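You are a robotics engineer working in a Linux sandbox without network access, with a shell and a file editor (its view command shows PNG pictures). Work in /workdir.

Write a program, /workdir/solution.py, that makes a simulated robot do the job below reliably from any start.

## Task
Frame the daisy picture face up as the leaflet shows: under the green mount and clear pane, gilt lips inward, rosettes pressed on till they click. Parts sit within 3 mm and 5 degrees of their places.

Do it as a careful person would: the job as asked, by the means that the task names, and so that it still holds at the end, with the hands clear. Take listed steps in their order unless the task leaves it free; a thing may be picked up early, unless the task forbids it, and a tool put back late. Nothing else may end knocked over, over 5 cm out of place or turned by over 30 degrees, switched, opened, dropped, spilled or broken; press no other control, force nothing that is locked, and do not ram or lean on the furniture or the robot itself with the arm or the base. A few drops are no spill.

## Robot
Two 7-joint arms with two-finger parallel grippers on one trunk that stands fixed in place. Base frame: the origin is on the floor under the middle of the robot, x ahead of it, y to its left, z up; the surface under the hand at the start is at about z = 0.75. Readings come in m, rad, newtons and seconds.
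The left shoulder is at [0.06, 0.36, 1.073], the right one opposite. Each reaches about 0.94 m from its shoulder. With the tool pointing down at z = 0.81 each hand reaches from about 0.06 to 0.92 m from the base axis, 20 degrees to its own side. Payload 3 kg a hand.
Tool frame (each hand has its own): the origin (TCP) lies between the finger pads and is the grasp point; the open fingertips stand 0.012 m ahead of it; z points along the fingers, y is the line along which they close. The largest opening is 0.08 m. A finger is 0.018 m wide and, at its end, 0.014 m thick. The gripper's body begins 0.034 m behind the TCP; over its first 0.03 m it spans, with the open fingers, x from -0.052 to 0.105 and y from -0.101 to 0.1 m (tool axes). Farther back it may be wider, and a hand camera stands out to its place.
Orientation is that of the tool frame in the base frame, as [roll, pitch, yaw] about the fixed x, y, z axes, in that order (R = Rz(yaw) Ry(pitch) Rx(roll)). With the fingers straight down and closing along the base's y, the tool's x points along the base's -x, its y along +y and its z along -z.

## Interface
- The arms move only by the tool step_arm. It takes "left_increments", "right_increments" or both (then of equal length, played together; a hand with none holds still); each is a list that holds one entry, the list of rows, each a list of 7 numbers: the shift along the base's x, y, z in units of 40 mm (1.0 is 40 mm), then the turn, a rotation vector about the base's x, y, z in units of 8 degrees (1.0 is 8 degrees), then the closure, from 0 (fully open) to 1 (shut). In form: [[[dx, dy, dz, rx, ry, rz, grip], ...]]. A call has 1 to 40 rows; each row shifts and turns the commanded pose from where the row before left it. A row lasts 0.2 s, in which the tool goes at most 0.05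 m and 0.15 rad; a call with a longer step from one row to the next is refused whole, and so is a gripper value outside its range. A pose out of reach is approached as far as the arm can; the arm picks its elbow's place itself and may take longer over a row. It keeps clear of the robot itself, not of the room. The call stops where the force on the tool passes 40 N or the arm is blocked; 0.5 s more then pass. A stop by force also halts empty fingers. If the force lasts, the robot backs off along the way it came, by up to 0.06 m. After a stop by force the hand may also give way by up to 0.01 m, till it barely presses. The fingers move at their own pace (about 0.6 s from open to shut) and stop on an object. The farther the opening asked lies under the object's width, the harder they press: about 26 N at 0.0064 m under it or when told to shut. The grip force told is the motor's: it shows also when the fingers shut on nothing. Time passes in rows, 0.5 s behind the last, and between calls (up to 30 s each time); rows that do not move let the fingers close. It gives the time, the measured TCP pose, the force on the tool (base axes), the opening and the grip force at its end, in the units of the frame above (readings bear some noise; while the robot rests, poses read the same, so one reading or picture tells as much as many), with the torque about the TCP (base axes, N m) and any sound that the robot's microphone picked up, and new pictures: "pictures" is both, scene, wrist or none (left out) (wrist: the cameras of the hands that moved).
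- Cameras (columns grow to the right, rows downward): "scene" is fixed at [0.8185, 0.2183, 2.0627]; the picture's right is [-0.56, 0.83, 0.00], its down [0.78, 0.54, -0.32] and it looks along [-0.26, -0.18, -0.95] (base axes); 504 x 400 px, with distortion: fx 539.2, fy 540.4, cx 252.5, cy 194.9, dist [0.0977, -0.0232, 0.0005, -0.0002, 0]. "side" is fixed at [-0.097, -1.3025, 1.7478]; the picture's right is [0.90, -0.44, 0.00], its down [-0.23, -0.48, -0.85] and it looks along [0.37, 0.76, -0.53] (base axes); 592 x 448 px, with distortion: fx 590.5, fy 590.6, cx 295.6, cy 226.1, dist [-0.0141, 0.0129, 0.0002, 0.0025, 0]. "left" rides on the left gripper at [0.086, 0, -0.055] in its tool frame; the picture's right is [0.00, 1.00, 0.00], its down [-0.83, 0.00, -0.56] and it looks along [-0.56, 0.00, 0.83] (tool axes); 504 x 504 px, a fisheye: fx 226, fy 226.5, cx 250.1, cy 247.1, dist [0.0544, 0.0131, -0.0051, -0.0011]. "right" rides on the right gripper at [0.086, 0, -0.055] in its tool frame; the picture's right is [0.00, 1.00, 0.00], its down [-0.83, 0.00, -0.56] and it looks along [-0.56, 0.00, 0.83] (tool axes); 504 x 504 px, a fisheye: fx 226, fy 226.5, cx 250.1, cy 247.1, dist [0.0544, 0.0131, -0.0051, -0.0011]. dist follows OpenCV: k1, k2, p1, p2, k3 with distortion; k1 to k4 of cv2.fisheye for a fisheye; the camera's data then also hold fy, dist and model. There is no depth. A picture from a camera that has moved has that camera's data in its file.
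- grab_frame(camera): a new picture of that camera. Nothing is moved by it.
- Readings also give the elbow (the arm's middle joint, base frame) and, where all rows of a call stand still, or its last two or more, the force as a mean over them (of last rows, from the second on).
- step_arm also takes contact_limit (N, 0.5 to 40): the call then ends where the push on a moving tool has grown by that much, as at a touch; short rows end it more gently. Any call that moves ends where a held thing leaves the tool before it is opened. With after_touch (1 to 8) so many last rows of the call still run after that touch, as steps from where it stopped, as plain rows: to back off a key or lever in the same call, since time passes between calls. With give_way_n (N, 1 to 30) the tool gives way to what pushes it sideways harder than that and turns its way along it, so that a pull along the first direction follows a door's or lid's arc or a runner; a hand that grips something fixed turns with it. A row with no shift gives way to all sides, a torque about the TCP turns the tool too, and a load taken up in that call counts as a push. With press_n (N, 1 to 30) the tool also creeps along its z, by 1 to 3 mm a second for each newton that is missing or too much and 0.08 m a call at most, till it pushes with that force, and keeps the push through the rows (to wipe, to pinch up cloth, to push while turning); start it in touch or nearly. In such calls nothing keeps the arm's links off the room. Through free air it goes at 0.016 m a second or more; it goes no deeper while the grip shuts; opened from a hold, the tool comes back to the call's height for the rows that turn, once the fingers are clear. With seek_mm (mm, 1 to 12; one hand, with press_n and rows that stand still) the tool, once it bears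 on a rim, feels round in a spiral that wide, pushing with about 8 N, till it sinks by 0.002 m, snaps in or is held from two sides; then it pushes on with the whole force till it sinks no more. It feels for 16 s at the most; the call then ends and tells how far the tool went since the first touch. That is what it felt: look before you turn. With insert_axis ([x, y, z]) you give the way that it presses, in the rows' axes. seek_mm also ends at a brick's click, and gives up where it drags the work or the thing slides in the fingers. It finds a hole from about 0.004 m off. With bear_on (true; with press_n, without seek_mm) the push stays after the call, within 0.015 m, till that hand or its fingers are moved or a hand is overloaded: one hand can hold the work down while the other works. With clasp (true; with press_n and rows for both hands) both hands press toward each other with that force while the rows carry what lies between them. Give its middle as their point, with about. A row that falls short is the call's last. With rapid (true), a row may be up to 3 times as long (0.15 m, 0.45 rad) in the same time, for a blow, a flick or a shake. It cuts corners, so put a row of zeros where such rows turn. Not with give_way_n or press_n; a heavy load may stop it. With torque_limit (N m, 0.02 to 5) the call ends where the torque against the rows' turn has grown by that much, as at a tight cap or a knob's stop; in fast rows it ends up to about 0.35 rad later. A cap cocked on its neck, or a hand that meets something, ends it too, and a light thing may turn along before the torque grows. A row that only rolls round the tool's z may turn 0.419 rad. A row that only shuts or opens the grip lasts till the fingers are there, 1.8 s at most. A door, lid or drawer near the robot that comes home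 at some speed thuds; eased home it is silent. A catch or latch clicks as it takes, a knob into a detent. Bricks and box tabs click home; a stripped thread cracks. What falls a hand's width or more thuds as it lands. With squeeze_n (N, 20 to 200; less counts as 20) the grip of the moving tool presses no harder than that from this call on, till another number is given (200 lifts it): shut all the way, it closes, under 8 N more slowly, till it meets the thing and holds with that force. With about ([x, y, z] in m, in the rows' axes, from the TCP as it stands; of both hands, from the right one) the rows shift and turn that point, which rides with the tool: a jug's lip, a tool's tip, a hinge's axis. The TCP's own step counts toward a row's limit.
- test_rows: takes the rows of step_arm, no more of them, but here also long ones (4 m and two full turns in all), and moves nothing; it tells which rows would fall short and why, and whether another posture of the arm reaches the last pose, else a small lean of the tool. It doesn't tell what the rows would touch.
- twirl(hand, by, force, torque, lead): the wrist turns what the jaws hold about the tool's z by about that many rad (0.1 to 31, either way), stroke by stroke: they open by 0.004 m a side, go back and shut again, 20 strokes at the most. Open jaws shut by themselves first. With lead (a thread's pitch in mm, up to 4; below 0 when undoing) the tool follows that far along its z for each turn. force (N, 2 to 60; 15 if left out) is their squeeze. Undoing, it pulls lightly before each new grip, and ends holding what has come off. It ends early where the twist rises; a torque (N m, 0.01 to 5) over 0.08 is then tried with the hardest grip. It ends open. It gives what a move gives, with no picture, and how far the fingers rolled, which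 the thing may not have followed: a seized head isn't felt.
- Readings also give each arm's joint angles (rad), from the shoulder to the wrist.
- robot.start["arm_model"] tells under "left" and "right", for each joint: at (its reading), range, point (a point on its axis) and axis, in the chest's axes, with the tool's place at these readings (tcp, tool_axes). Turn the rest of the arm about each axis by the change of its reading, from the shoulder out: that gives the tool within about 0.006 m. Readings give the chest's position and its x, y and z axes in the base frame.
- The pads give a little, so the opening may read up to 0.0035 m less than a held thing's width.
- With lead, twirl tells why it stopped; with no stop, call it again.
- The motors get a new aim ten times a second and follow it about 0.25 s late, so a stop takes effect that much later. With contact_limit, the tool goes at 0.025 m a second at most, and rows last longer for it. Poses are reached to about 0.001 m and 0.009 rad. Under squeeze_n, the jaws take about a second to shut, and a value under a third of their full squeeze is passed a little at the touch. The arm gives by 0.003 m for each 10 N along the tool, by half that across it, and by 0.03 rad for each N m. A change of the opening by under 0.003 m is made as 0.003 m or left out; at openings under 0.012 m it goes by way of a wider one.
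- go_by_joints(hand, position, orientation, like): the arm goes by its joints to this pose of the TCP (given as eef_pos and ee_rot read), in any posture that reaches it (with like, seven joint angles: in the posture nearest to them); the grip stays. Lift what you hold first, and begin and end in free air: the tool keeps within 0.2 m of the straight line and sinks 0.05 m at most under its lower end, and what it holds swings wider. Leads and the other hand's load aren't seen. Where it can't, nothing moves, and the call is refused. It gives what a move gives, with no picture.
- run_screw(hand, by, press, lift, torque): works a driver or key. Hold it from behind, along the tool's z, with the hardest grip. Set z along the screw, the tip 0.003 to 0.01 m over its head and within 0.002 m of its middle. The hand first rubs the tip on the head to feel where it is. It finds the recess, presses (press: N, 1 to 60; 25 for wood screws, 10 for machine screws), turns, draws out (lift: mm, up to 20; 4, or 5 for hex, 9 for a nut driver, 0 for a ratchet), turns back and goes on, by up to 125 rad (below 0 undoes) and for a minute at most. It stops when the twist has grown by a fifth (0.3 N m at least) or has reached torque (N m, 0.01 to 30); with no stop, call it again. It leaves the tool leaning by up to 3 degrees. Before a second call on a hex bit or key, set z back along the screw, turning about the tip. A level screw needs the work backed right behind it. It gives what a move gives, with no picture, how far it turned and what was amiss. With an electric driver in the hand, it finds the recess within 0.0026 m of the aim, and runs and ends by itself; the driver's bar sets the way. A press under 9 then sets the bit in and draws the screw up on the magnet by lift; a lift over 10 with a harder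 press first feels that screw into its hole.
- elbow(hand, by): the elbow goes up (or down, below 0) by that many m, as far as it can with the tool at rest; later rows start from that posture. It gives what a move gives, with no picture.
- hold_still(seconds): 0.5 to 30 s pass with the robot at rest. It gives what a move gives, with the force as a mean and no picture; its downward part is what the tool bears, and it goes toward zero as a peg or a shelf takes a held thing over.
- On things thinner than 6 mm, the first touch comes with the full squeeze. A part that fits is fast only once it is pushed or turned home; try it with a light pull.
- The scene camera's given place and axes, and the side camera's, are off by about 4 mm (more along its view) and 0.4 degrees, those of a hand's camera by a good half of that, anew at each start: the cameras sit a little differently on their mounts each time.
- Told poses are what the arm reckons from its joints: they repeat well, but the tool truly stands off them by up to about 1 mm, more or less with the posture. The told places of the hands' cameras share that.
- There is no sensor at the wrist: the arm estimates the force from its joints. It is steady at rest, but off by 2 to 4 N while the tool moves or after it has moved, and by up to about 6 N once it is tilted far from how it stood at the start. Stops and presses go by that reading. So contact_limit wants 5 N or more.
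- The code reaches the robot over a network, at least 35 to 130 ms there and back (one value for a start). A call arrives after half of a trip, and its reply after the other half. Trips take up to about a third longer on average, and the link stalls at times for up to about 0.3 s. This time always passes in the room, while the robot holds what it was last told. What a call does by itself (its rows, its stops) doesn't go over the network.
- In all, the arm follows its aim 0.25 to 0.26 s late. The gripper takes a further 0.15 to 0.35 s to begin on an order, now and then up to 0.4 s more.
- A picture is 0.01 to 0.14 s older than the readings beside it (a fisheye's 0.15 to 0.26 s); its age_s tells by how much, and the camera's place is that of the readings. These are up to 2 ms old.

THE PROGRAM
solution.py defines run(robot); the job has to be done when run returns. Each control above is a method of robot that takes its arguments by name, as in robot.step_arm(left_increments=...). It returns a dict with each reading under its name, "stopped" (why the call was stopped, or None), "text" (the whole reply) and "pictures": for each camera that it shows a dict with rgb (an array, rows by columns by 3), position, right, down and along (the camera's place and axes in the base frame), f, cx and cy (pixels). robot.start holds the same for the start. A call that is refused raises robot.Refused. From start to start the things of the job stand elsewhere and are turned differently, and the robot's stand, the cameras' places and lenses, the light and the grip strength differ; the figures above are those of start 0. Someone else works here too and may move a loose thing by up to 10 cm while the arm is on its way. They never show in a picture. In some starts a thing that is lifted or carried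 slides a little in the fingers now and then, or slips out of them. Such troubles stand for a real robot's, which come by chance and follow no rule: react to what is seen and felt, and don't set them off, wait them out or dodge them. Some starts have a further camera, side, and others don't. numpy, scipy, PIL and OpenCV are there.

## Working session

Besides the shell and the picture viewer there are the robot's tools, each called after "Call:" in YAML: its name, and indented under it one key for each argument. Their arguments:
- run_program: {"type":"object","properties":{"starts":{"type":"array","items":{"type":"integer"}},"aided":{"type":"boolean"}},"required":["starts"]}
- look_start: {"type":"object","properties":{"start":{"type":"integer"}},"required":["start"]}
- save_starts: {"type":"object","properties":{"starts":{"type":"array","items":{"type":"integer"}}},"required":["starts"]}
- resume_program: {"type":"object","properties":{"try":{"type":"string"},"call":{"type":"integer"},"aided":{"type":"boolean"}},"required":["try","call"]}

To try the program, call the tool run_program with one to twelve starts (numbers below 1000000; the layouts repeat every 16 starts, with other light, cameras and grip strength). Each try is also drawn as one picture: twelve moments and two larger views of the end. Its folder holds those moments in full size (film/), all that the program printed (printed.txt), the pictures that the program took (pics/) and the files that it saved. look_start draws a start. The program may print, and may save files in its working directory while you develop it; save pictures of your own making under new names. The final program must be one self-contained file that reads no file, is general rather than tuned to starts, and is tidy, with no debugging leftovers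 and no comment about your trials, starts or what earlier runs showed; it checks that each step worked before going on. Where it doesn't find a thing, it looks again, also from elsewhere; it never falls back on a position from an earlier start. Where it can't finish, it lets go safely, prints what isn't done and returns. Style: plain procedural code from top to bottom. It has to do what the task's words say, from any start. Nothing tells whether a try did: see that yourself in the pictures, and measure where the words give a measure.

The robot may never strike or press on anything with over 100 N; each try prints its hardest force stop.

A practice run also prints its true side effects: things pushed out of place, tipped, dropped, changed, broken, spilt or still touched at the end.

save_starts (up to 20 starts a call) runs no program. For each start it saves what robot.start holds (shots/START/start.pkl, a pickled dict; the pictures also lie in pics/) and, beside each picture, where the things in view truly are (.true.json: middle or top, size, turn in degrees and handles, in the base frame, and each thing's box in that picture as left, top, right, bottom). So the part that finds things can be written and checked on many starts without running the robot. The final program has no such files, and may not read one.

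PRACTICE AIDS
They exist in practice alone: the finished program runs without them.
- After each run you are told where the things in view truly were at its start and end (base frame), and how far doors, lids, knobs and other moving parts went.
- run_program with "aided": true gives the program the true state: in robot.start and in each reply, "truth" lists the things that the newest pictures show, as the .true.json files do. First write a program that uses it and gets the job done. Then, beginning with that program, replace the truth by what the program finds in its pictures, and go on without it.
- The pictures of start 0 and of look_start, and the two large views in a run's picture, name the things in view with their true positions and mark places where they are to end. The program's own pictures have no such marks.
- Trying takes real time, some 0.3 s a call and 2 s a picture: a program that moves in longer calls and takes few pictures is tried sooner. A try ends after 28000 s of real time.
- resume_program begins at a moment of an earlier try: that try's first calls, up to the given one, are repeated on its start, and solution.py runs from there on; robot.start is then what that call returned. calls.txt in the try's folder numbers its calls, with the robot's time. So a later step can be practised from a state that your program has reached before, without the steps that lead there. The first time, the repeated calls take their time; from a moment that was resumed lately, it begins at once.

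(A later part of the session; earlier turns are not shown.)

View /workdir/pics/m0.png

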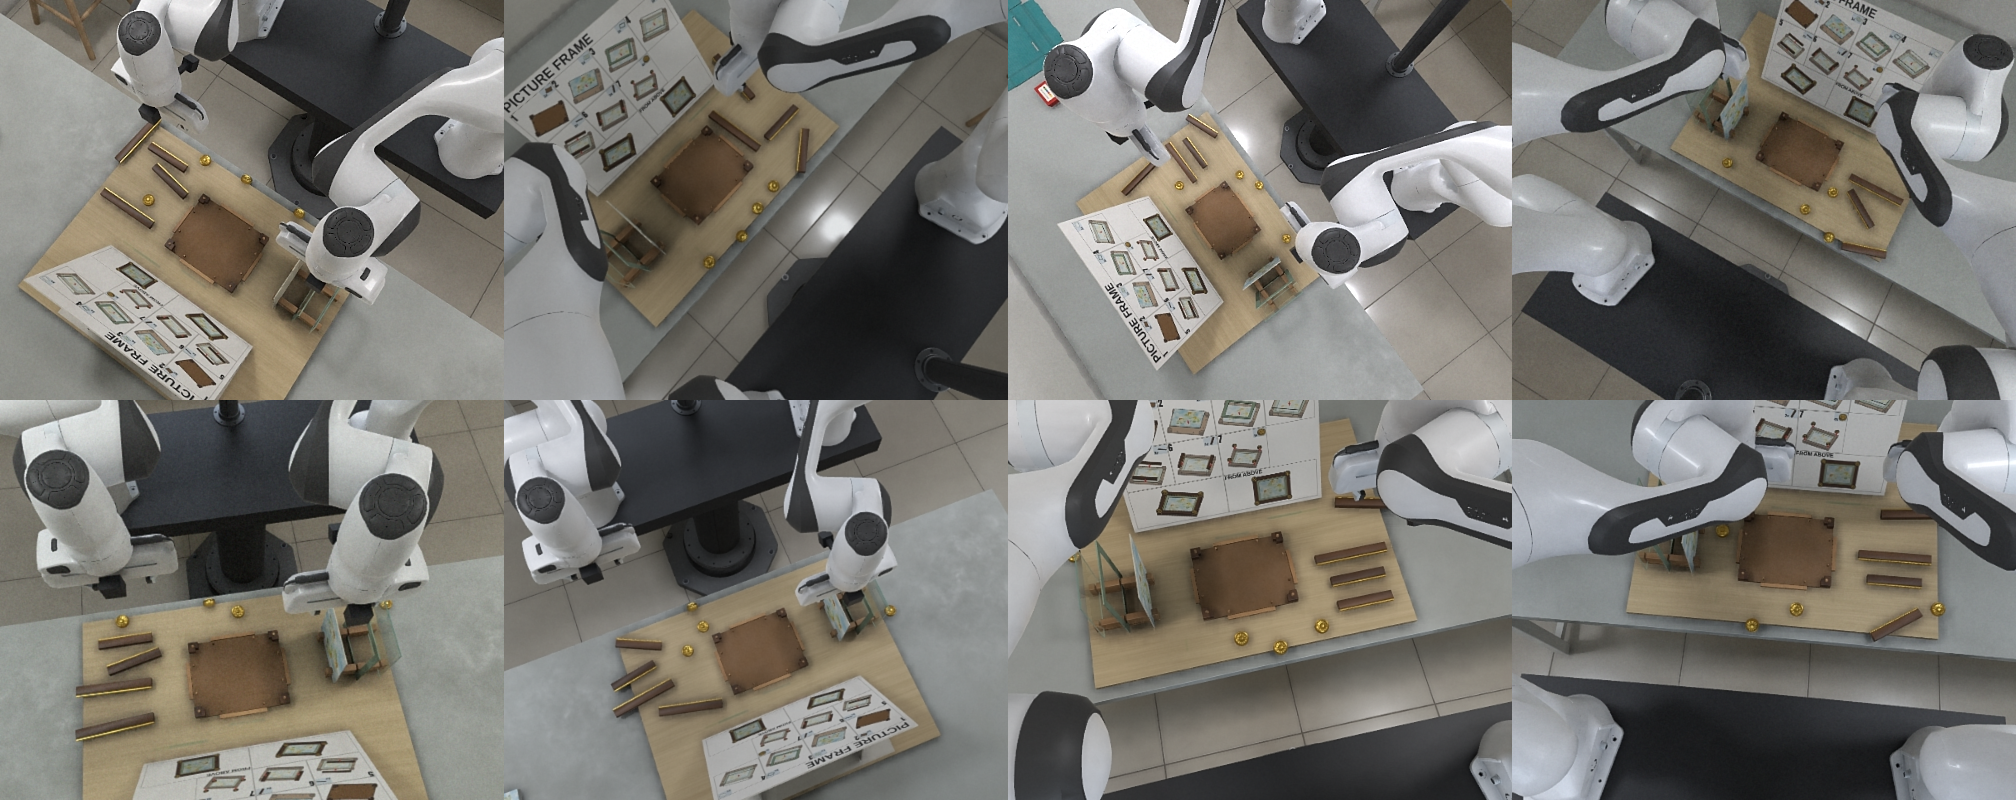

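View /workdir/pics/m1.png

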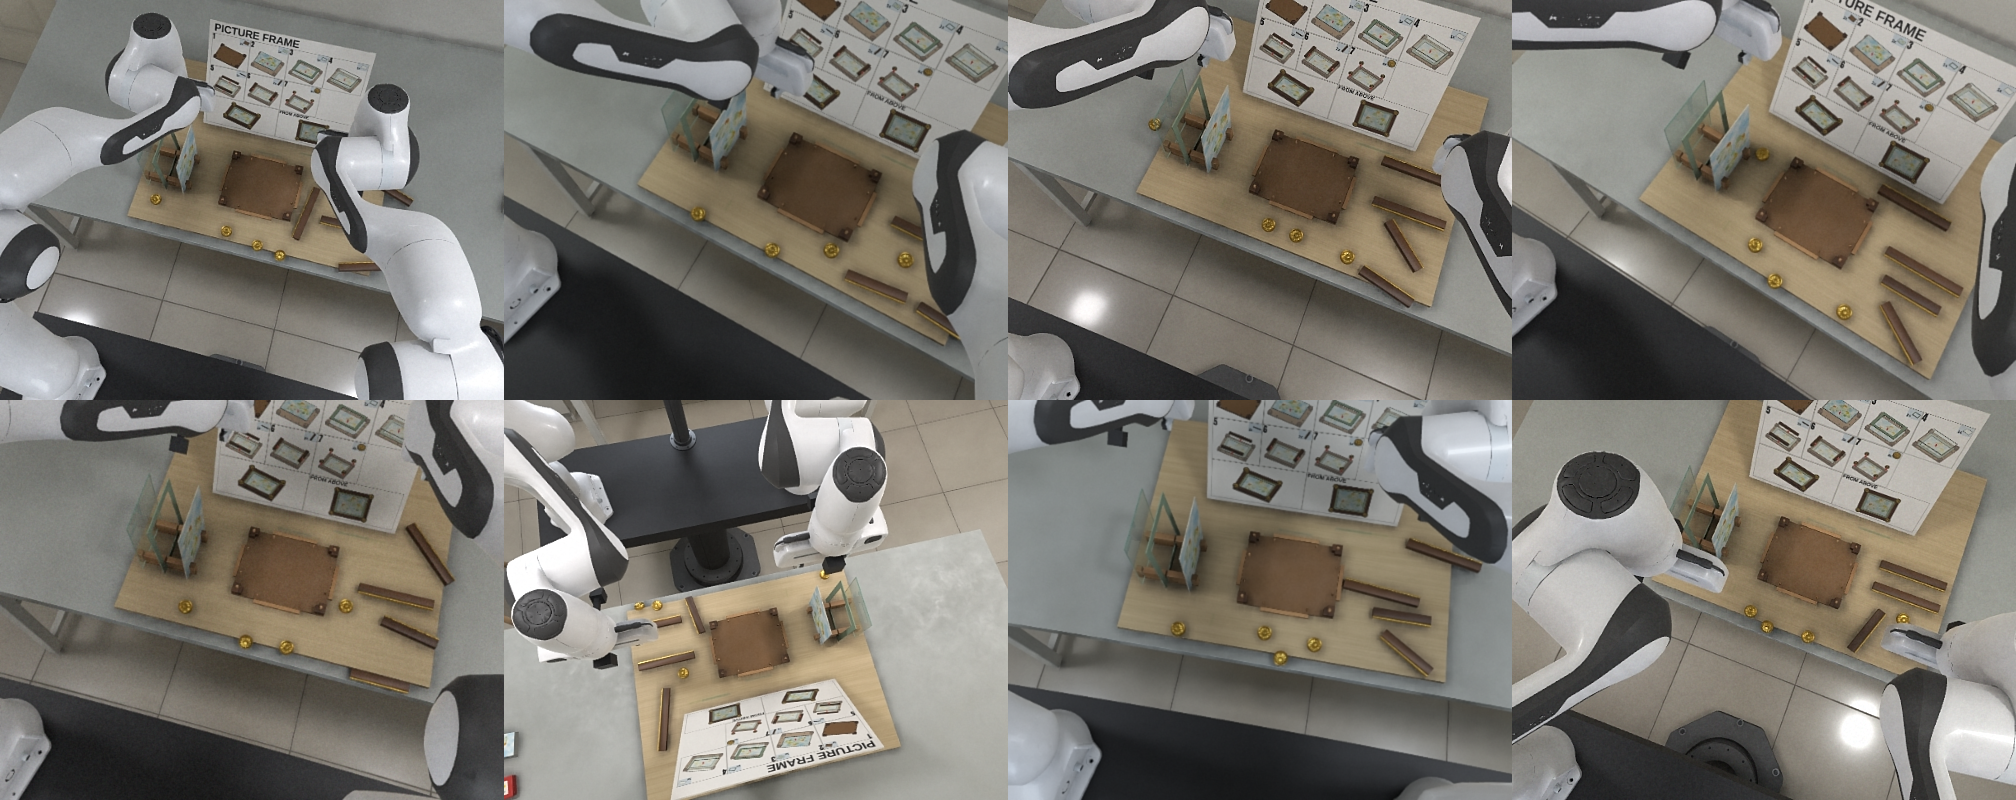

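```bash
cd /workdir; cat > tr.py <<'E'
import json,sys,pickle,glob
for i in map(int,sys.argv[1:]):
    T={}
    best=[]
    for f in glob.glob(f'shots/{i}/pics/*.true.json'):
        for t in json.load(open(f))['things']:
            T[(t['name'],tuple(t['centre']))]=t
    d=pickle.load(open(f'shots/{i}/start.pkl','rb'))
    print('START',i,d['left_eef_pos'],d['right_eef_pos'],d['chest position'],list(d['pictures']))
    for k in sorted(T):
        t=T[k];print('   %-24s'%t['name'],t['centre'],t['yaw'],t['tilt'],t['size'],t['foot_top_z'])
E
python3 tr.py $(seq 0 15)
```

```text
START 0 [0.5955, 0.2189, 1.059] [0.4987, -0.2263, 1.0378] [0.0001, 0.0, 1.0729] ['scene', 'right', 'left', 'side']
   acrylic pane             [0.615, 0.269, 0.851] 90.0 91 [0.168, 0.128, 0.002] [0.767, 0.935]
   corner rosette           [0.446, 0.095, 0.763] -108.0 38 [0.03, 0.03, 0.012] [0.746, 0.78]
   corner rosette           [0.447, -0.065, 0.764] 141.0 40 [0.03, 0.03, 0.012] [0.746, 0.782]
   corner rosette           [0.467, -0.182, 0.768] 103.0 0 [0.03, 0.03, 0.012] [0.762, 0.774]
   corner rosette           [0.634, -0.236, 0.768] 4.0 0 [0.03, 0.03, 0.012] [0.762, 0.774]
   finished daisy picture   [0.615, 0.169, 0.851] 90.0 91 [0.168, 0.128, 0.002] [0.767, 0.935]
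   frame back               [0.625, -0.03, 0.775] -90.0 0 [0.2, 0.16, 0.026] [0.762, 0.788]
   framing drawing board    [0.715, -0.03, 0.773] -90.0 0 [0.66, 0.52, 0.046] [0.75, 0.795]
   leaflet                  [0.872, -0.03, 0.895] -90.0 0 [0.42, 0.193, 0.265] [0.762, 1.028]
   long frame rail          [0.518, -0.358, 0.769] 176.0 0 [0.155, 0.022, 0.014] [0.762, 0.776]
   long frame rail          [0.68, -0.265, 0.769] -90.0 0 [0.155, 0.022, 0.014] [0.762, 0.776]
   short frame rail         [0.515, -0.265, 0.769] -90.0 0 [0.115, 0.022, 0.014] [0.762, 0.776]
   short frame rail         [0.563, -0.221, 0.769] -100.0 0 [0.115, 0.022, 0.014] [0.762, 0.776]
   window mount             [0.615, 0.224, 0.851] -90.0 87 [0.168, 0.128, 0.002] [0.767, 0.935]
START 1 [0.6201, 0.3167, 1.03] [0.5167, -0.1692, 1.0284] [0.0, 0.0001, 1.073] ['scene', 'right', 'left', 'side']
   acrylic pane             [0.515, 0.319, 0.851] 90.0 91 [0.168, 0.128, 0.002] [0.767, 0.935]
   corner rosette           [0.349, 0.069, 0.765] -86.0 46 [0.03, 0.03, 0.012] [0.749, 0.781]
   corner rosette           [0.365, 0.166, 0.768] 109.0 0 [0.03, 0.03, 0.012] [0.762, 0.774]
   corner rosette           [0.367, -0.007, 0.768] -172.0 0 [0.03, 0.03, 0.012] [0.762, 0.774]
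   corner rosette           [0.375, -0.075, 0.768] -132.0 0 [0.03, 0.03, 0.012] [0.762, 0.774]
   finished daisy picture   [0.515, 0.219, 0.851] 90.0 91 [0.168, 0.128, 0.002] [0.767, 0.935]
   frame back               [0.525, 0.02, 0.775] -90.0 0 [0.2, 0.16, 0.026] [0.762, 0.788]
   framing drawing board    [0.615, 0.02, 0.773] -90.0 0 [0.66, 0.52, 0.046] [0.75, 0.795]
   leaflet                  [0.772, 0.02, 0.895] -90.0 0 [0.42, 0.193, 0.265] [0.762, 1.028]
   long frame rail          [0.545, -0.119, 0.769] 4.0 0 [0.155, 0.022, 0.014] [0.762, 0.776]
   long frame rail          [0.649, -0.228, 0.769] 171.0 0 [0.155, 0.022, 0.014] [0.762, 0.776]
   short frame rail         [0.381, -0.194, 0.769] 125.0 0 [0.115, 0.022, 0.014] [0.762, 0.776]
   short frame rail         [0.47, -0.215, 0.769] -90.0 0 [0.115, 0.022, 0.014] [0.762, 0.776]
   window mount             [0.515, 0.274, 0.851] -90.0 87 [0.168, 0.128, 0.002] [0.767, 0.935]
START 2 [0.4649, 0.2535, 1.0561] [0.6195, -0.1693, 1.1124] [0.0, -0.0, 1.0728] ['scene', 'right', 'left', 'side']
   acrylic pane             [0.615, 0.369, 0.851] 90.0 91 [0.168, 0.128, 0.002] [0.767, 0.935]
   corner rosette           [0.464, 0.048, 0.768] 47.0 0 [0.03, 0.03, 0.012] [0.762, 0.774]
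   corner rosette           [0.495, -0.019, 0.768] -104.0 0 [0.03, 0.03, 0.012] [0.762, 0.774]
   corner rosette           [0.496, 0.241, 0.768] 113.0 0 [0.03, 0.03, 0.012] [0.762, 0.774]
   corner rosette           [0.676, -0.108, 0.768] 127.0 0 [0.03, 0.03, 0.012] [0.762, 0.774]
   finished daisy picture   [0.615, 0.269, 0.851] 90.0 91 [0.168, 0.128, 0.002] [0.767, 0.935]
   frame back               [0.625, 0.07, 0.775] -90.0 0 [0.2, 0.16, 0.026] [0.762, 0.788]
   framing drawing board    [0.715, 0.07, 0.773] -90.0 0 [0.66, 0.52, 0.046] [0.75, 0.795]
   leaflet                  [0.872, 0.07, 0.895] -90.0 0 [0.42, 0.193, 0.265] [0.762, 1.028]
   long frame rail          [0.625, -0.165, 0.769] -90.0 0 [0.155, 0.022, 0.014] [0.762, 0.776]
   long frame rail          [0.758, -0.207, 0.769] 10.0 0 [0.155, 0.022, 0.014] [0.762, 0.776]
   short frame rail         [0.499, -0.224, 0.769] -69.0 0 [0.115, 0.022, 0.014] [0.762, 0.776]
   short frame rail         [0.57, -0.165, 0.769] -90.0 0 [0.115, 0.022, 0.014] [0.762, 0.776]
   window mount             [0.615, 0.324, 0.851] -90.0 87 [0.168, 0.128, 0.002] [0.767, 0.935]
START 3 [0.4712, 0.2956, 1.1026] [0.5826, -0.1504, 1.0286] [-0.0001, -0.0001, 1.0729] ['scene', 'right', 'left', 'side']
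   acrylic pane             [0.515, 0.368, 0.851] 90.0 91 [0.168, 0.128, 0.002] [0.767, 0.935]
   corner rosette           [0.347, -0.114, 0.763] -151.0 41 [0.03, 0.03, 0.012] [0.746, 0.781]
   corner rosette           [0.384, -0.022, 0.768] -180.0 0 [0.03, 0.03, 0.012] [0.762, 0.774]
   corner rosette           [0.396, 0.233, 0.768] 26.0 0 [0.03, 0.03, 0.012] [0.762, 0.774]
   corner rosette           [0.464, -0.067, 0.768] 86.0 0 [0.03, 0.03, 0.012] [0.762, 0.774]
   finished daisy picture   [0.515, 0.268, 0.851] 90.0 91 [0.168, 0.128, 0.002] [0.767, 0.935]
   frame back               [0.525, 0.07, 0.775] -90.0 0 [0.2, 0.16, 0.026] [0.762, 0.788]
   framing drawing board    [0.615, 0.07, 0.773] -90.0 0 [0.66, 0.52, 0.046] [0.75, 0.795]
   leaflet                  [0.772, 0.07, 0.895] -90.0 0 [0.42, 0.193, 0.265] [0.762, 1.028]
   long frame rail          [0.525, -0.165, 0.769] -90.0 0 [0.155, 0.022, 0.014] [0.762, 0.776]
   long frame rail          [0.628, -0.239, 0.769] 20.0 0 [0.155, 0.022, 0.014] [0.762, 0.776]
   short frame rail         [0.361, -0.208, 0.769] 107.0 0 [0.115, 0.022, 0.014] [0.762, 0.776]
   short frame rail         [0.457, -0.152, 0.769] -124.0 0 [0.115, 0.022, 0.014] [0.762, 0.776]
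   window mount             [0.515, 0.324, 0.851] -90.0 87 [0.168, 0.128, 0.002] [0.767, 0.935]
START 4 [0.563, 0.1011, 1.0727] [0.4509, -0.2537, 1.0397] [-0.0001, -0.0002, 1.073] ['scene', 'right', 'left', 'side']
   acrylic pane             [0.565, 0.219, 0.851] 90.0 91 [0.168, 0.128, 0.002] [0.767, 0.935]
   corner rosette           [0.398, -0.123, 0.764] 106.0 48 [0.03, 0.03, 0.012] [0.746, 0.783]
   corner rosette           [0.417, -0.321, 0.768] 166.0 0 [0.03, 0.03, 0.012] [0.762, 0.774]
   corner rosette           [0.434, -0.06, 0.768] -176.0 0 [0.03, 0.03, 0.012] [0.762, 0.774]
   corner rosette           [0.461, 0.282, 0.756] -51.0 0 [0.03, 0.03, 0.012] [0.75, 0.762]
   finished daisy picture   [0.565, 0.119, 0.851] 90.0 91 [0.168, 0.128, 0.002] [0.767, 0.935]
   frame back               [0.575, -0.08, 0.775] -90.0 0 [0.2, 0.16, 0.026] [0.762, 0.788]
   framing drawing board    [0.665, -0.08, 0.773] -90.0 0 [0.66, 0.52, 0.046] [0.75, 0.795]
   leaflet                  [0.822, -0.08, 0.895] -90.0 0 [0.42, 0.193, 0.265] [0.762, 1.028]
   long frame rail          [0.565, -0.342, 0.769] 88.0 0 [0.155, 0.022, 0.014] [0.762, 0.776]
   long frame rail          [0.645, -0.342, 0.769] 94.0 0 [0.155, 0.022, 0.014] [0.762, 0.776]
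   short frame rail         [0.465, -0.315, 0.769] -90.0 0 [0.115, 0.022, 0.014] [0.762, 0.776]
   short frame rail         [0.514, -0.298, 0.769] -77.0 0 [0.115, 0.022, 0.014] [0.762, 0.776]
   window mount             [0.565, 0.174, 0.851] -90.0 87 [0.168, 0.128, 0.002] [0.767, 0.935]
START 5 [0.6175, 0.1039, 1.0365] [0.4099, -0.3526, 1.0999] [-0.0003, 0.0001, 1.073] ['scene', 'right', 'left', 'side']
   acrylic pane             [0.615, 0.219, 0.851] 90.0 91 [0.168, 0.128, 0.002] [0.767, 0.935]
   corner rosette           [0.449, -0.2, 0.765] -2.0 46 [0.03, 0.03, 0.012] [0.75, 0.78]
   corner rosette           [0.512, -0.192, 0.768] 90.0 0 [0.03, 0.03, 0.012] [0.762, 0.774]
   corner rosette           [0.557, -0.25, 0.768] 162.0 0 [0.03, 0.03, 0.012] [0.762, 0.774]
   corner rosette           [0.649, 0.28, 0.756] 25.0 0 [0.03, 0.03, 0.012] [0.75, 0.762]
   finished daisy picture   [0.615, 0.119, 0.851] 90.0 91 [0.168, 0.128, 0.002] [0.767, 0.935]
   frame back               [0.625, -0.08, 0.775] -90.0 0 [0.2, 0.16, 0.026] [0.762, 0.788]
   framing drawing board    [0.715, -0.08, 0.773] -90.0 0 [0.66, 0.52, 0.046] [0.75, 0.795]
   leaflet                  [0.872, -0.08, 0.895] -90.0 0 [0.42, 0.193, 0.265] [0.762, 1.028]
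   long frame rail          [0.628, -0.387, 0.769] -83.0 0 [0.155, 0.022, 0.014] [0.762, 0.776]
   long frame rail          [0.693, -0.289, 0.769] -104.0 0 [0.155, 0.022, 0.014] [0.762, 0.776]
   short frame rail         [0.496, -0.359, 0.769] -116.0 0 [0.115, 0.022, 0.014] [0.762, 0.776]
   short frame rail         [0.568, -0.394, 0.769] 100.0 0 [0.115, 0.022, 0.014] [0.762, 0.776]
   window mount             [0.615, 0.174, 0.851] -90.0 87 [0.168, 0.128, 0.002] [0.767, 0.935]
START 6 [0.6151, 0.2826, 1.0933] [0.4953, -0.1679, 1.0731] [-0.0001, -0.0001, 1.0731] ['scene', 'right', 'left', 'side']
   acrylic pane             [0.515, 0.369, 0.851] 90.0 91 [0.168, 0.128, 0.002] [0.767, 0.935]
   corner rosette           [0.356, 0.029, 0.768] 116.0 0 [0.03, 0.03, 0.012] [0.762, 0.775]
   corner rosette           [0.382, -0.064, 0.768] -60.0 0 [0.03, 0.03, 0.012] [0.762, 0.774]
   corner rosette           [0.391, 0.102, 0.768] -90.0 0 [0.03, 0.03, 0.012] [0.762, 0.774]
   corner rosette           [0.654, 0.416, 0.756] -40.0 0 [0.03, 0.03, 0.012] [0.75, 0.762]
   finished daisy picture   [0.515, 0.269, 0.851] 90.0 91 [0.168, 0.128, 0.002] [0.767, 0.935]
   frame back               [0.525, 0.07, 0.775] -90.0 0 [0.2, 0.16, 0.026] [0.762, 0.788]
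   framing drawing board    [0.615, 0.07, 0.773] -90.0 0 [0.66, 0.52, 0.046] [0.75, 0.795]
   leaflet                  [0.772, 0.07, 0.895] -90.0 0 [0.42, 0.193, 0.265] [0.762, 1.028]
   long frame rail          [0.525, -0.165, 0.769] -90.0 0 [0.155, 0.022, 0.014] [0.762, 0.776]
   long frame rail          [0.638, -0.241, 0.769] 76.0 0 [0.155, 0.022, 0.014] [0.762, 0.776]
   short frame rail         [0.415, -0.165, 0.769] -90.0 0 [0.115, 0.022, 0.014] [0.762, 0.776]
   short frame rail         [0.47, -0.165, 0.769] -90.0 0 [0.115, 0.022, 0.014] [0.762, 0.776]
   window mount             [0.515, 0.324, 0.851] -90.0 87 [0.168, 0.128, 0.002] [0.767, 0.935]
START 7 [0.4793, 0.0781, 1.0409] [0.5064, -0.2745, 1.0197] [0.0001, -0.0001, 1.073] ['scene', 'right', 'left', 'side']
   acrylic pane             [0.465, 0.269, 0.851] 90.0 91 [0.168, 0.128, 0.002] [0.767, 0.935]
   corner rosette           [0.298, 0.03, 0.764] -90.0 42 [0.03, 0.03, 0.012] [0.75, 0.779]
   corner rosette           [0.341, -0.061, 0.768] -90.0 0 [0.03, 0.03, 0.012] [0.762, 0.774]
   corner rosette           [0.368, -0.358, 0.768] -138.0 0 [0.03, 0.03, 0.012] [0.762, 0.774]
   corner rosette           [0.508, 0.116, 0.768] 94.0 0 [0.03, 0.03, 0.012] [0.762, 0.774]
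   finished daisy picture   [0.465, 0.169, 0.851] 90.0 91 [0.168, 0.128, 0.002] [0.767, 0.935]
   frame back               [0.475, -0.03, 0.775] -90.0 0 [0.2, 0.16, 0.026] [0.762, 0.788]
   framing drawing board    [0.565, -0.03, 0.773] -90.0 0 [0.66, 0.52, 0.046] [0.75, 0.795]
   leaflet                  [0.722, -0.03, 0.895] -90.0 0 [0.42, 0.193, 0.265] [0.762, 1.028]
   long frame rail          [0.475, -0.265, 0.769] -90.0 0 [0.155, 0.022, 0.014] [0.762, 0.776]
   long frame rail          [0.585, -0.311, 0.769] 95.0 0 [0.155, 0.022, 0.014] [0.762, 0.776]
   short frame rail         [0.326, -0.27, 0.769] 123.0 0 [0.115, 0.022, 0.014] [0.762, 0.776]
   short frame rail         [0.42, -0.265, 0.769] -90.0 0 [0.115, 0.022, 0.014] [0.762, 0.776]
   window mount             [0.465, 0.224, 0.851] -90.0 87 [0.168, 0.128, 0.002] [0.767, 0.935]
START 8 [0.6575, 0.2373, 1.0456] [0.6104, -0.2033, 1.0494] [-0.0001, 0.0, 1.0731] ['scene', 'right', 'left', 'side']
   acrylic pane             [0.615, 0.318, 0.851] 90.0 91 [0.168, 0.128, 0.002] [0.767, 0.935]
   corner rosette           [0.448, -0.075, 0.764] 2.0 40 [0.03, 0.03, 0.012] [0.75, 0.778]
   corner rosette           [0.459, -0.011, 0.768] -113.0 0 [0.03, 0.03, 0.012] [0.762, 0.774]
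   corner rosette           [0.477, 0.078, 0.768] -147.0 0 [0.03, 0.03, 0.012] [0.762, 0.774]
   corner rosette           [0.517, 0.288, 0.768] -179.0 0 [0.03, 0.03, 0.012] [0.762, 0.774]
   finished daisy picture   [0.615, 0.218, 0.851] 90.0 91 [0.168, 0.128, 0.002] [0.767, 0.935]
   frame back               [0.625, 0.02, 0.775] -90.0 0 [0.2, 0.16, 0.026] [0.762, 0.788]
   framing drawing board    [0.715, 0.02, 0.773] -90.0 0 [0.66, 0.52, 0.046] [0.75, 0.795]
   leaflet                  [0.872, 0.02, 0.895] -90.0 0 [0.42, 0.193, 0.265] [0.762, 1.028]
   long frame rail          [0.578, -0.116, 0.769] 171.0 0 [0.155, 0.022, 0.014] [0.762, 0.776]
   long frame rail          [0.703, -0.31, 0.769] 69.0 0 [0.155, 0.022, 0.014] [0.762, 0.777]
   short frame rail         [0.471, -0.284, 0.769] 106.0 0 [0.115, 0.022, 0.014] [0.762, 0.776]
   short frame rail         [0.57, -0.215, 0.769] -90.0 0 [0.115, 0.022, 0.014] [0.762, 0.776]
   window mount             [0.615, 0.274, 0.851] -90.0 87 [0.168, 0.128, 0.002] [0.767, 0.935]
START 9 [0.4791, 0.0748, 1.0263] [0.4399, -0.3379, 1.0223] [-0.0, 0.0, 1.073] ['scene', 'right', 'left', 'side']
   acrylic pane             [0.465, 0.219, 0.851] 90.0 91 [0.168, 0.128, 0.002] [0.767, 0.935]
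   corner rosette           [0.307, 0.105, 0.768] -38.0 0 [0.03, 0.03, 0.012] [0.762, 0.774]
   corner rosette           [0.311, -0.059, 0.768] -117.0 0 [0.03, 0.03, 0.012] [0.762, 0.774]
   corner rosette           [0.365, -0.159, 0.768] 78.0 0 [0.03, 0.03, 0.012] [0.762, 0.774]
   corner rosette           [0.415, -0.29, 0.768] 116.0 0 [0.03, 0.03, 0.012] [0.762, 0.774]
   finished daisy picture   [0.465, 0.119, 0.851] 90.0 91 [0.168, 0.128, 0.002] [0.767, 0.935]
   frame back               [0.475, -0.08, 0.775] -90.0 0 [0.2, 0.16, 0.026] [0.762, 0.788]
   framing drawing board    [0.565, -0.08, 0.773] -90.0 0 [0.66, 0.52, 0.046] [0.75, 0.795]
   leaflet                  [0.722, -0.08, 0.895] -90.0 0 [0.42, 0.193, 0.265] [0.762, 1.028]
   long frame rail          [0.475, -0.315, 0.769] -90.0 0 [0.155, 0.022, 0.014] [0.762, 0.776]
   long frame rail          [0.6, -0.362, 0.769] 174.0 0 [0.155, 0.022, 0.014] [0.762, 0.776]
   short frame rail         [0.338, -0.4, 0.769] -96.0 0 [0.115, 0.022, 0.014] [0.762, 0.776]
   short frame rail         [0.34, -0.261, 0.769] -84.0 0 [0.115, 0.022, 0.014] [0.762, 0.776]
   window mount             [0.465, 0.174, 0.851] -90.0 87 [0.168, 0.128, 0.002] [0.767, 0.935]
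START 10 [0.6111, 0.2679, 1.097] [0.5746, -0.2743, 1.0529] [0.0, 0.0, 1.0731] ['scene', 'right', 'left', 'side']
   acrylic pane             [0.615, 0.319, 0.851] 90.0 91 [0.168, 0.128, 0.002] [0.767, 0.935]
   corner rosette           [0.487, -0.125, 0.768] -111.0 0 [0.03, 0.03, 0.012] [0.762, 0.774]
   corner rosette           [0.491, -0.011, 0.768] -90.0 0 [0.03, 0.03, 0.012] [0.762, 0.774]
   corner rosette           [0.491, 0.052, 0.768] -90.0 0 [0.03, 0.03, 0.012] [0.762, 0.774]
   corner rosette           [0.625, 0.389, 0.756] -14.0 0 [0.03, 0.03, 0.012] [0.75, 0.762]
   finished daisy picture   [0.615, 0.219, 0.851] 90.0 91 [0.168, 0.128, 0.002] [0.767, 0.935]
   frame back               [0.625, 0.02, 0.775] -90.0 0 [0.2, 0.16, 0.026] [0.762, 0.788]
   framing drawing board    [0.715, 0.02, 0.773] -90.0 0 [0.66, 0.52, 0.046] [0.75, 0.795]
   leaflet                  [0.872, 0.02, 0.895] -90.0 0 [0.42, 0.193, 0.265] [0.762, 1.028]
   long frame rail          [0.625, -0.215, 0.769] -90.0 0 [0.155, 0.022, 0.014] [0.762, 0.776]
   long frame rail          [0.727, -0.206, 0.769] 89.0 0 [0.155, 0.022, 0.014] [0.762, 0.776]
   short frame rail         [0.459, -0.215, 0.769] 76.0 0 [0.115, 0.022, 0.014] [0.762, 0.776]
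   short frame rail         [0.554, -0.224, 0.769] 47.0 0 [0.115, 0.022, 0.014] [0.762, 0.776]
   window mount             [0.615, 0.274, 0.851] -90.0 87 [0.168, 0.128, 0.002] [0.767, 0.935]
START 11 [0.5003, 0.1457, 1.1201] [0.4805, -0.3825, 1.1075] [0.0002, 0.0001, 1.0731] ['scene', 'right', 'left', 'side']
   acrylic pane             [0.465, 0.219, 0.851] 90.0 91 [0.168, 0.128, 0.002] [0.767, 0.935]
   corner rosette           [0.306, -0.082, 0.768] 173.0 0 [0.03, 0.03, 0.012] [0.762, 0.774]
   corner rosette           [0.326, -0.224, 0.768] 112.0 0 [0.03, 0.03, 0.012] [0.762, 0.774]
   corner rosette           [0.347, -0.011, 0.768] -162.0 0 [0.03, 0.03, 0.012] [0.762, 0.774]
   corner rosette           [0.528, 0.085, 0.768] 44.0 0 [0.03, 0.03, 0.012] [0.762, 0.774]
   finished daisy picture   [0.465, 0.119, 0.851] 90.0 91 [0.168, 0.128, 0.002] [0.767, 0.935]
   frame back               [0.475, -0.08, 0.775] -90.0 0 [0.2, 0.16, 0.026] [0.762, 0.788]
   framing drawing board    [0.565, -0.08, 0.773] -90.0 0 [0.66, 0.52, 0.046] [0.75, 0.795]
   leaflet                  [0.722, -0.08, 0.895] -90.0 0 [0.42, 0.193, 0.265] [0.762, 1.028]
   long frame rail          [0.475, -0.315, 0.769] -90.0 0 [0.155, 0.022, 0.014] [0.762, 0.776]
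   long frame rail          [0.589, -0.243, 0.769] 89.0 0 [0.155, 0.022, 0.014] [0.762, 0.776]
   short frame rail         [0.348, -0.328, 0.769] -123.0 0 [0.115, 0.022, 0.014] [0.762, 0.776]
   short frame rail         [0.42, -0.315, 0.769] -90.0 0 [0.115, 0.022, 0.014] [0.762, 0.776]
   window mount             [0.465, 0.174, 0.851] -90.0 87 [0.168, 0.128, 0.002] [0.767, 0.935]
START 12 [0.6405, 0.127, 1.0197] [0.5982, -0.322, 1.0862] [0.0, 0.0001, 1.0731] ['scene', 'right', 'left', 'side']
   acrylic pane             [0.515, 0.219, 0.851] 90.0 91 [0.168, 0.128, 0.002] [0.767, 0.935]
   corner rosette           [0.349, -0.037, 0.765] 59.0 46 [0.03, 0.03, 0.012] [0.746, 0.784]
   corner rosette           [0.359, -0.121, 0.768] -110.0 0 [0.03, 0.03, 0.012] [0.762, 0.774]
   corner rosette           [0.391, 0.104, 0.768] -76.0 0 [0.03, 0.03, 0.012] [0.762, 0.774]
   corner rosette           [0.479, -0.22, 0.768] 52.0 0 [0.03, 0.03, 0.012] [0.762, 0.774]
   finished daisy picture   [0.515, 0.119, 0.851] 90.0 91 [0.168, 0.128, 0.002] [0.767, 0.935]
   frame back               [0.525, -0.08, 0.775] -90.0 0 [0.2, 0.16, 0.026] [0.762, 0.788]
   framing drawing board    [0.615, -0.08, 0.773] -90.0 0 [0.66, 0.52, 0.046] [0.75, 0.795]
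   leaflet                  [0.772, -0.08, 0.895] -90.0 0 [0.42, 0.193, 0.265] [0.762, 1.028]
   long frame rail          [0.525, -0.315, 0.769] -90.0 0 [0.155, 0.022, 0.014] [0.762, 0.776]
   long frame rail          [0.645, -0.37, 0.769] 41.0 0 [0.155, 0.022, 0.014] [0.762, 0.776]
   short frame rail         [0.344, -0.314, 0.757] -90.0 0 [0.115, 0.022, 0.014] [0.75, 0.764]
   short frame rail         [0.456, -0.354, 0.769] 78.0 0 [0.115, 0.022, 0.014] [0.762, 0.776]
   window mount             [0.515, 0.174, 0.851] -90.0 87 [0.168, 0.128, 0.002] [0.767, 0.935]
START 13 [0.4981, 0.2463, 1.1177] [0.5625, -0.213, 1.0239] [-0.0001, -0.0001, 1.0732] ['scene', 'right', 'left', 'side']
   acrylic pane             [0.565, 0.369, 0.851] 90.0 91 [0.168, 0.128, 0.002] [0.767, 0.935]
   corner rosette           [0.398, -0.221, 0.764] 67.0 41 [0.03, 0.03, 0.012] [0.746, 0.782]
   corner rosette           [0.409, -0.17, 0.768] -22.0 0 [0.03, 0.03, 0.012] [0.762, 0.774]
   corner rosette           [0.424, 0.338, 0.768] 156.0 0 [0.03, 0.03, 0.012] [0.762, 0.774]
   corner rosette           [0.619, -0.126, 0.768] -85.0 0 [0.03, 0.03, 0.012] [0.762, 0.774]
   finished daisy picture   [0.565, 0.269, 0.851] 90.0 91 [0.168, 0.128, 0.002] [0.767, 0.935]
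   frame back               [0.575, 0.07, 0.775] -90.0 0 [0.2, 0.16, 0.026] [0.762, 0.788]
   framing drawing board    [0.665, 0.07, 0.773] -90.0 0 [0.66, 0.52, 0.046] [0.75, 0.795]
   leaflet                  [0.822, 0.07, 0.895] -90.0 0 [0.42, 0.193, 0.265] [0.762, 1.028]
   long frame rail          [0.575, -0.165, 0.769] -90.0 0 [0.155, 0.022, 0.014] [0.762, 0.776]
   long frame rail          [0.724, -0.193, 0.769] -11.0 0 [0.155, 0.022, 0.014] [0.762, 0.776]
   short frame rail         [0.463, -0.067, 0.769] 10.0 0 [0.115, 0.022, 0.014] [0.762, 0.776]
   short frame rail         [0.465, -0.165, 0.769] -90.0 0 [0.115, 0.022, 0.014] [0.762, 0.776]
   window mount             [0.565, 0.324, 0.851] -90.0 87 [0.168, 0.128, 0.002] [0.767, 0.935]
START 14 [0.6218, 0.2758, 1.0126] [0.5552, -0.218, 1.038] [0.0001, 0.0002, 1.073] ['scene', 'right', 'left', 'side']
   acrylic pane             [0.465, 0.269, 0.851] 90.0 91 [0.168, 0.128, 0.002] [0.767, 0.935]
   corner rosette           [0.296, -0.038, 0.763] 109.0 37 [0.03, 0.03, 0.012] [0.747, 0.779]
   corner rosette           [0.32, 0.176, 0.768] 114.0 0 [0.03, 0.03, 0.012] [0.762, 0.774]
   corner rosette           [0.334, -0.1, 0.768] 6.0 0 [0.03, 0.03, 0.012] [0.762, 0.774]
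   corner rosette           [0.341, 0.002, 0.768] -90.0 0 [0.03, 0.03, 0.012] [0.762, 0.774]
   finished daisy picture   [0.465, 0.169, 0.851] 90.0 91 [0.168, 0.128, 0.002] [0.767, 0.935]
   frame back               [0.475, -0.03, 0.775] -90.0 0 [0.2, 0.16, 0.026] [0.762, 0.788]
   framing drawing board    [0.565, -0.03, 0.773] -90.0 0 [0.66, 0.52, 0.046] [0.75, 0.795]
   leaflet                  [0.722, -0.03, 0.895] -90.0 0 [0.42, 0.193, 0.265] [0.762, 1.028]
   long frame rail          [0.467, -0.22, 0.769] 84.0 0 [0.155, 0.022, 0.014] [0.762, 0.776]
   long frame rail          [0.573, -0.34, 0.769] 77.0 0 [0.155, 0.022, 0.014] [0.762, 0.776]
   short frame rail         [0.348, -0.279, 0.769] -123.0 0 [0.115, 0.022, 0.014] [0.762, 0.776]
   short frame rail         [0.42, -0.265, 0.769] -90.0 0 [0.115, 0.022, 0.014] [0.762, 0.776]
   window mount             [0.465, 0.224, 0.851] -90.0 87 [0.168, 0.128, 0.002] [0.767, 0.935]
START 15 [0.4868, 0.1743, 1.1204] [0.508, -0.2714, 1.0615] [-0.0002, -0.0, 1.0729] ['scene', 'right', 'left', 'side']
   acrylic pane             [0.665, 0.269, 0.851] 90.0 91 [0.168, 0.128, 0.002] [0.767, 0.935]
   corner rosette           [0.498, 0.008, 0.764] -157.0 42 [0.03, 0.03, 0.012] [0.747, 0.781]
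   corner rosette           [0.51, -0.087, 0.768] 148.0 0 [0.03, 0.03, 0.012] [0.762, 0.774]
   corner rosette           [0.518, 0.056, 0.768] 85.0 0 [0.03, 0.03, 0.012] [0.762, 0.774]
   corner rosette           [0.626, -0.276, 0.768] 12.0 0 [0.03, 0.03, 0.012] [0.762, 0.774]
   finished daisy picture   [0.665, 0.169, 0.851] 90.0 91 [0.168, 0.128, 0.002] [0.767, 0.935]
   frame back               [0.675, -0.03, 0.775] -90.0 0 [0.2, 0.16, 0.026] [0.762, 0.788]
   long frame rail          [0.675, -0.265, 0.769] -90.0 0 [0.155, 0.022, 0.014] [0.762, 0.776]
   long frame rail          [0.73, -0.265, 0.769] -90.0 0 [0.155, 0.022, 0.014] [0.762, 0.776]
   short frame rail         [0.559, -0.327, 0.769] 91.0 0 [0.115, 0.022, 0.014] [0.762, 0.776]
   short frame rail         [0.571, -0.207, 0.769] -19.0 0 [0.115, 0.022, 0.014] [0.762, 0.776]
   window mount             [0.665, 0.224, 0.851] -90.0 87 [0.168, 0.128, 0.002] [0.767, 0.935]
```

```bash
cd /workdir; python3 -c "
import cv2, numpy as np
a=cv2.imread('shots/0/pics/000_left.png');b=cv2.imread('shots/0/pics/000_right.png')
cv2.imwrite('pics/a.png',cv2.resize(np.hstack([b,a]),None,fx=2,fy=2,interpolation=cv2.INTER_CUBIC))
a=cv2.imread('shots/10/pics/000_scene.png')
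cv2.imwrite('pics/b.png',cv2.resize(a[0:330,120:504],None,fx=4,fy=4,interpolation=cv2.INTER_CUBIC))
"
```

```text
(no output)
```

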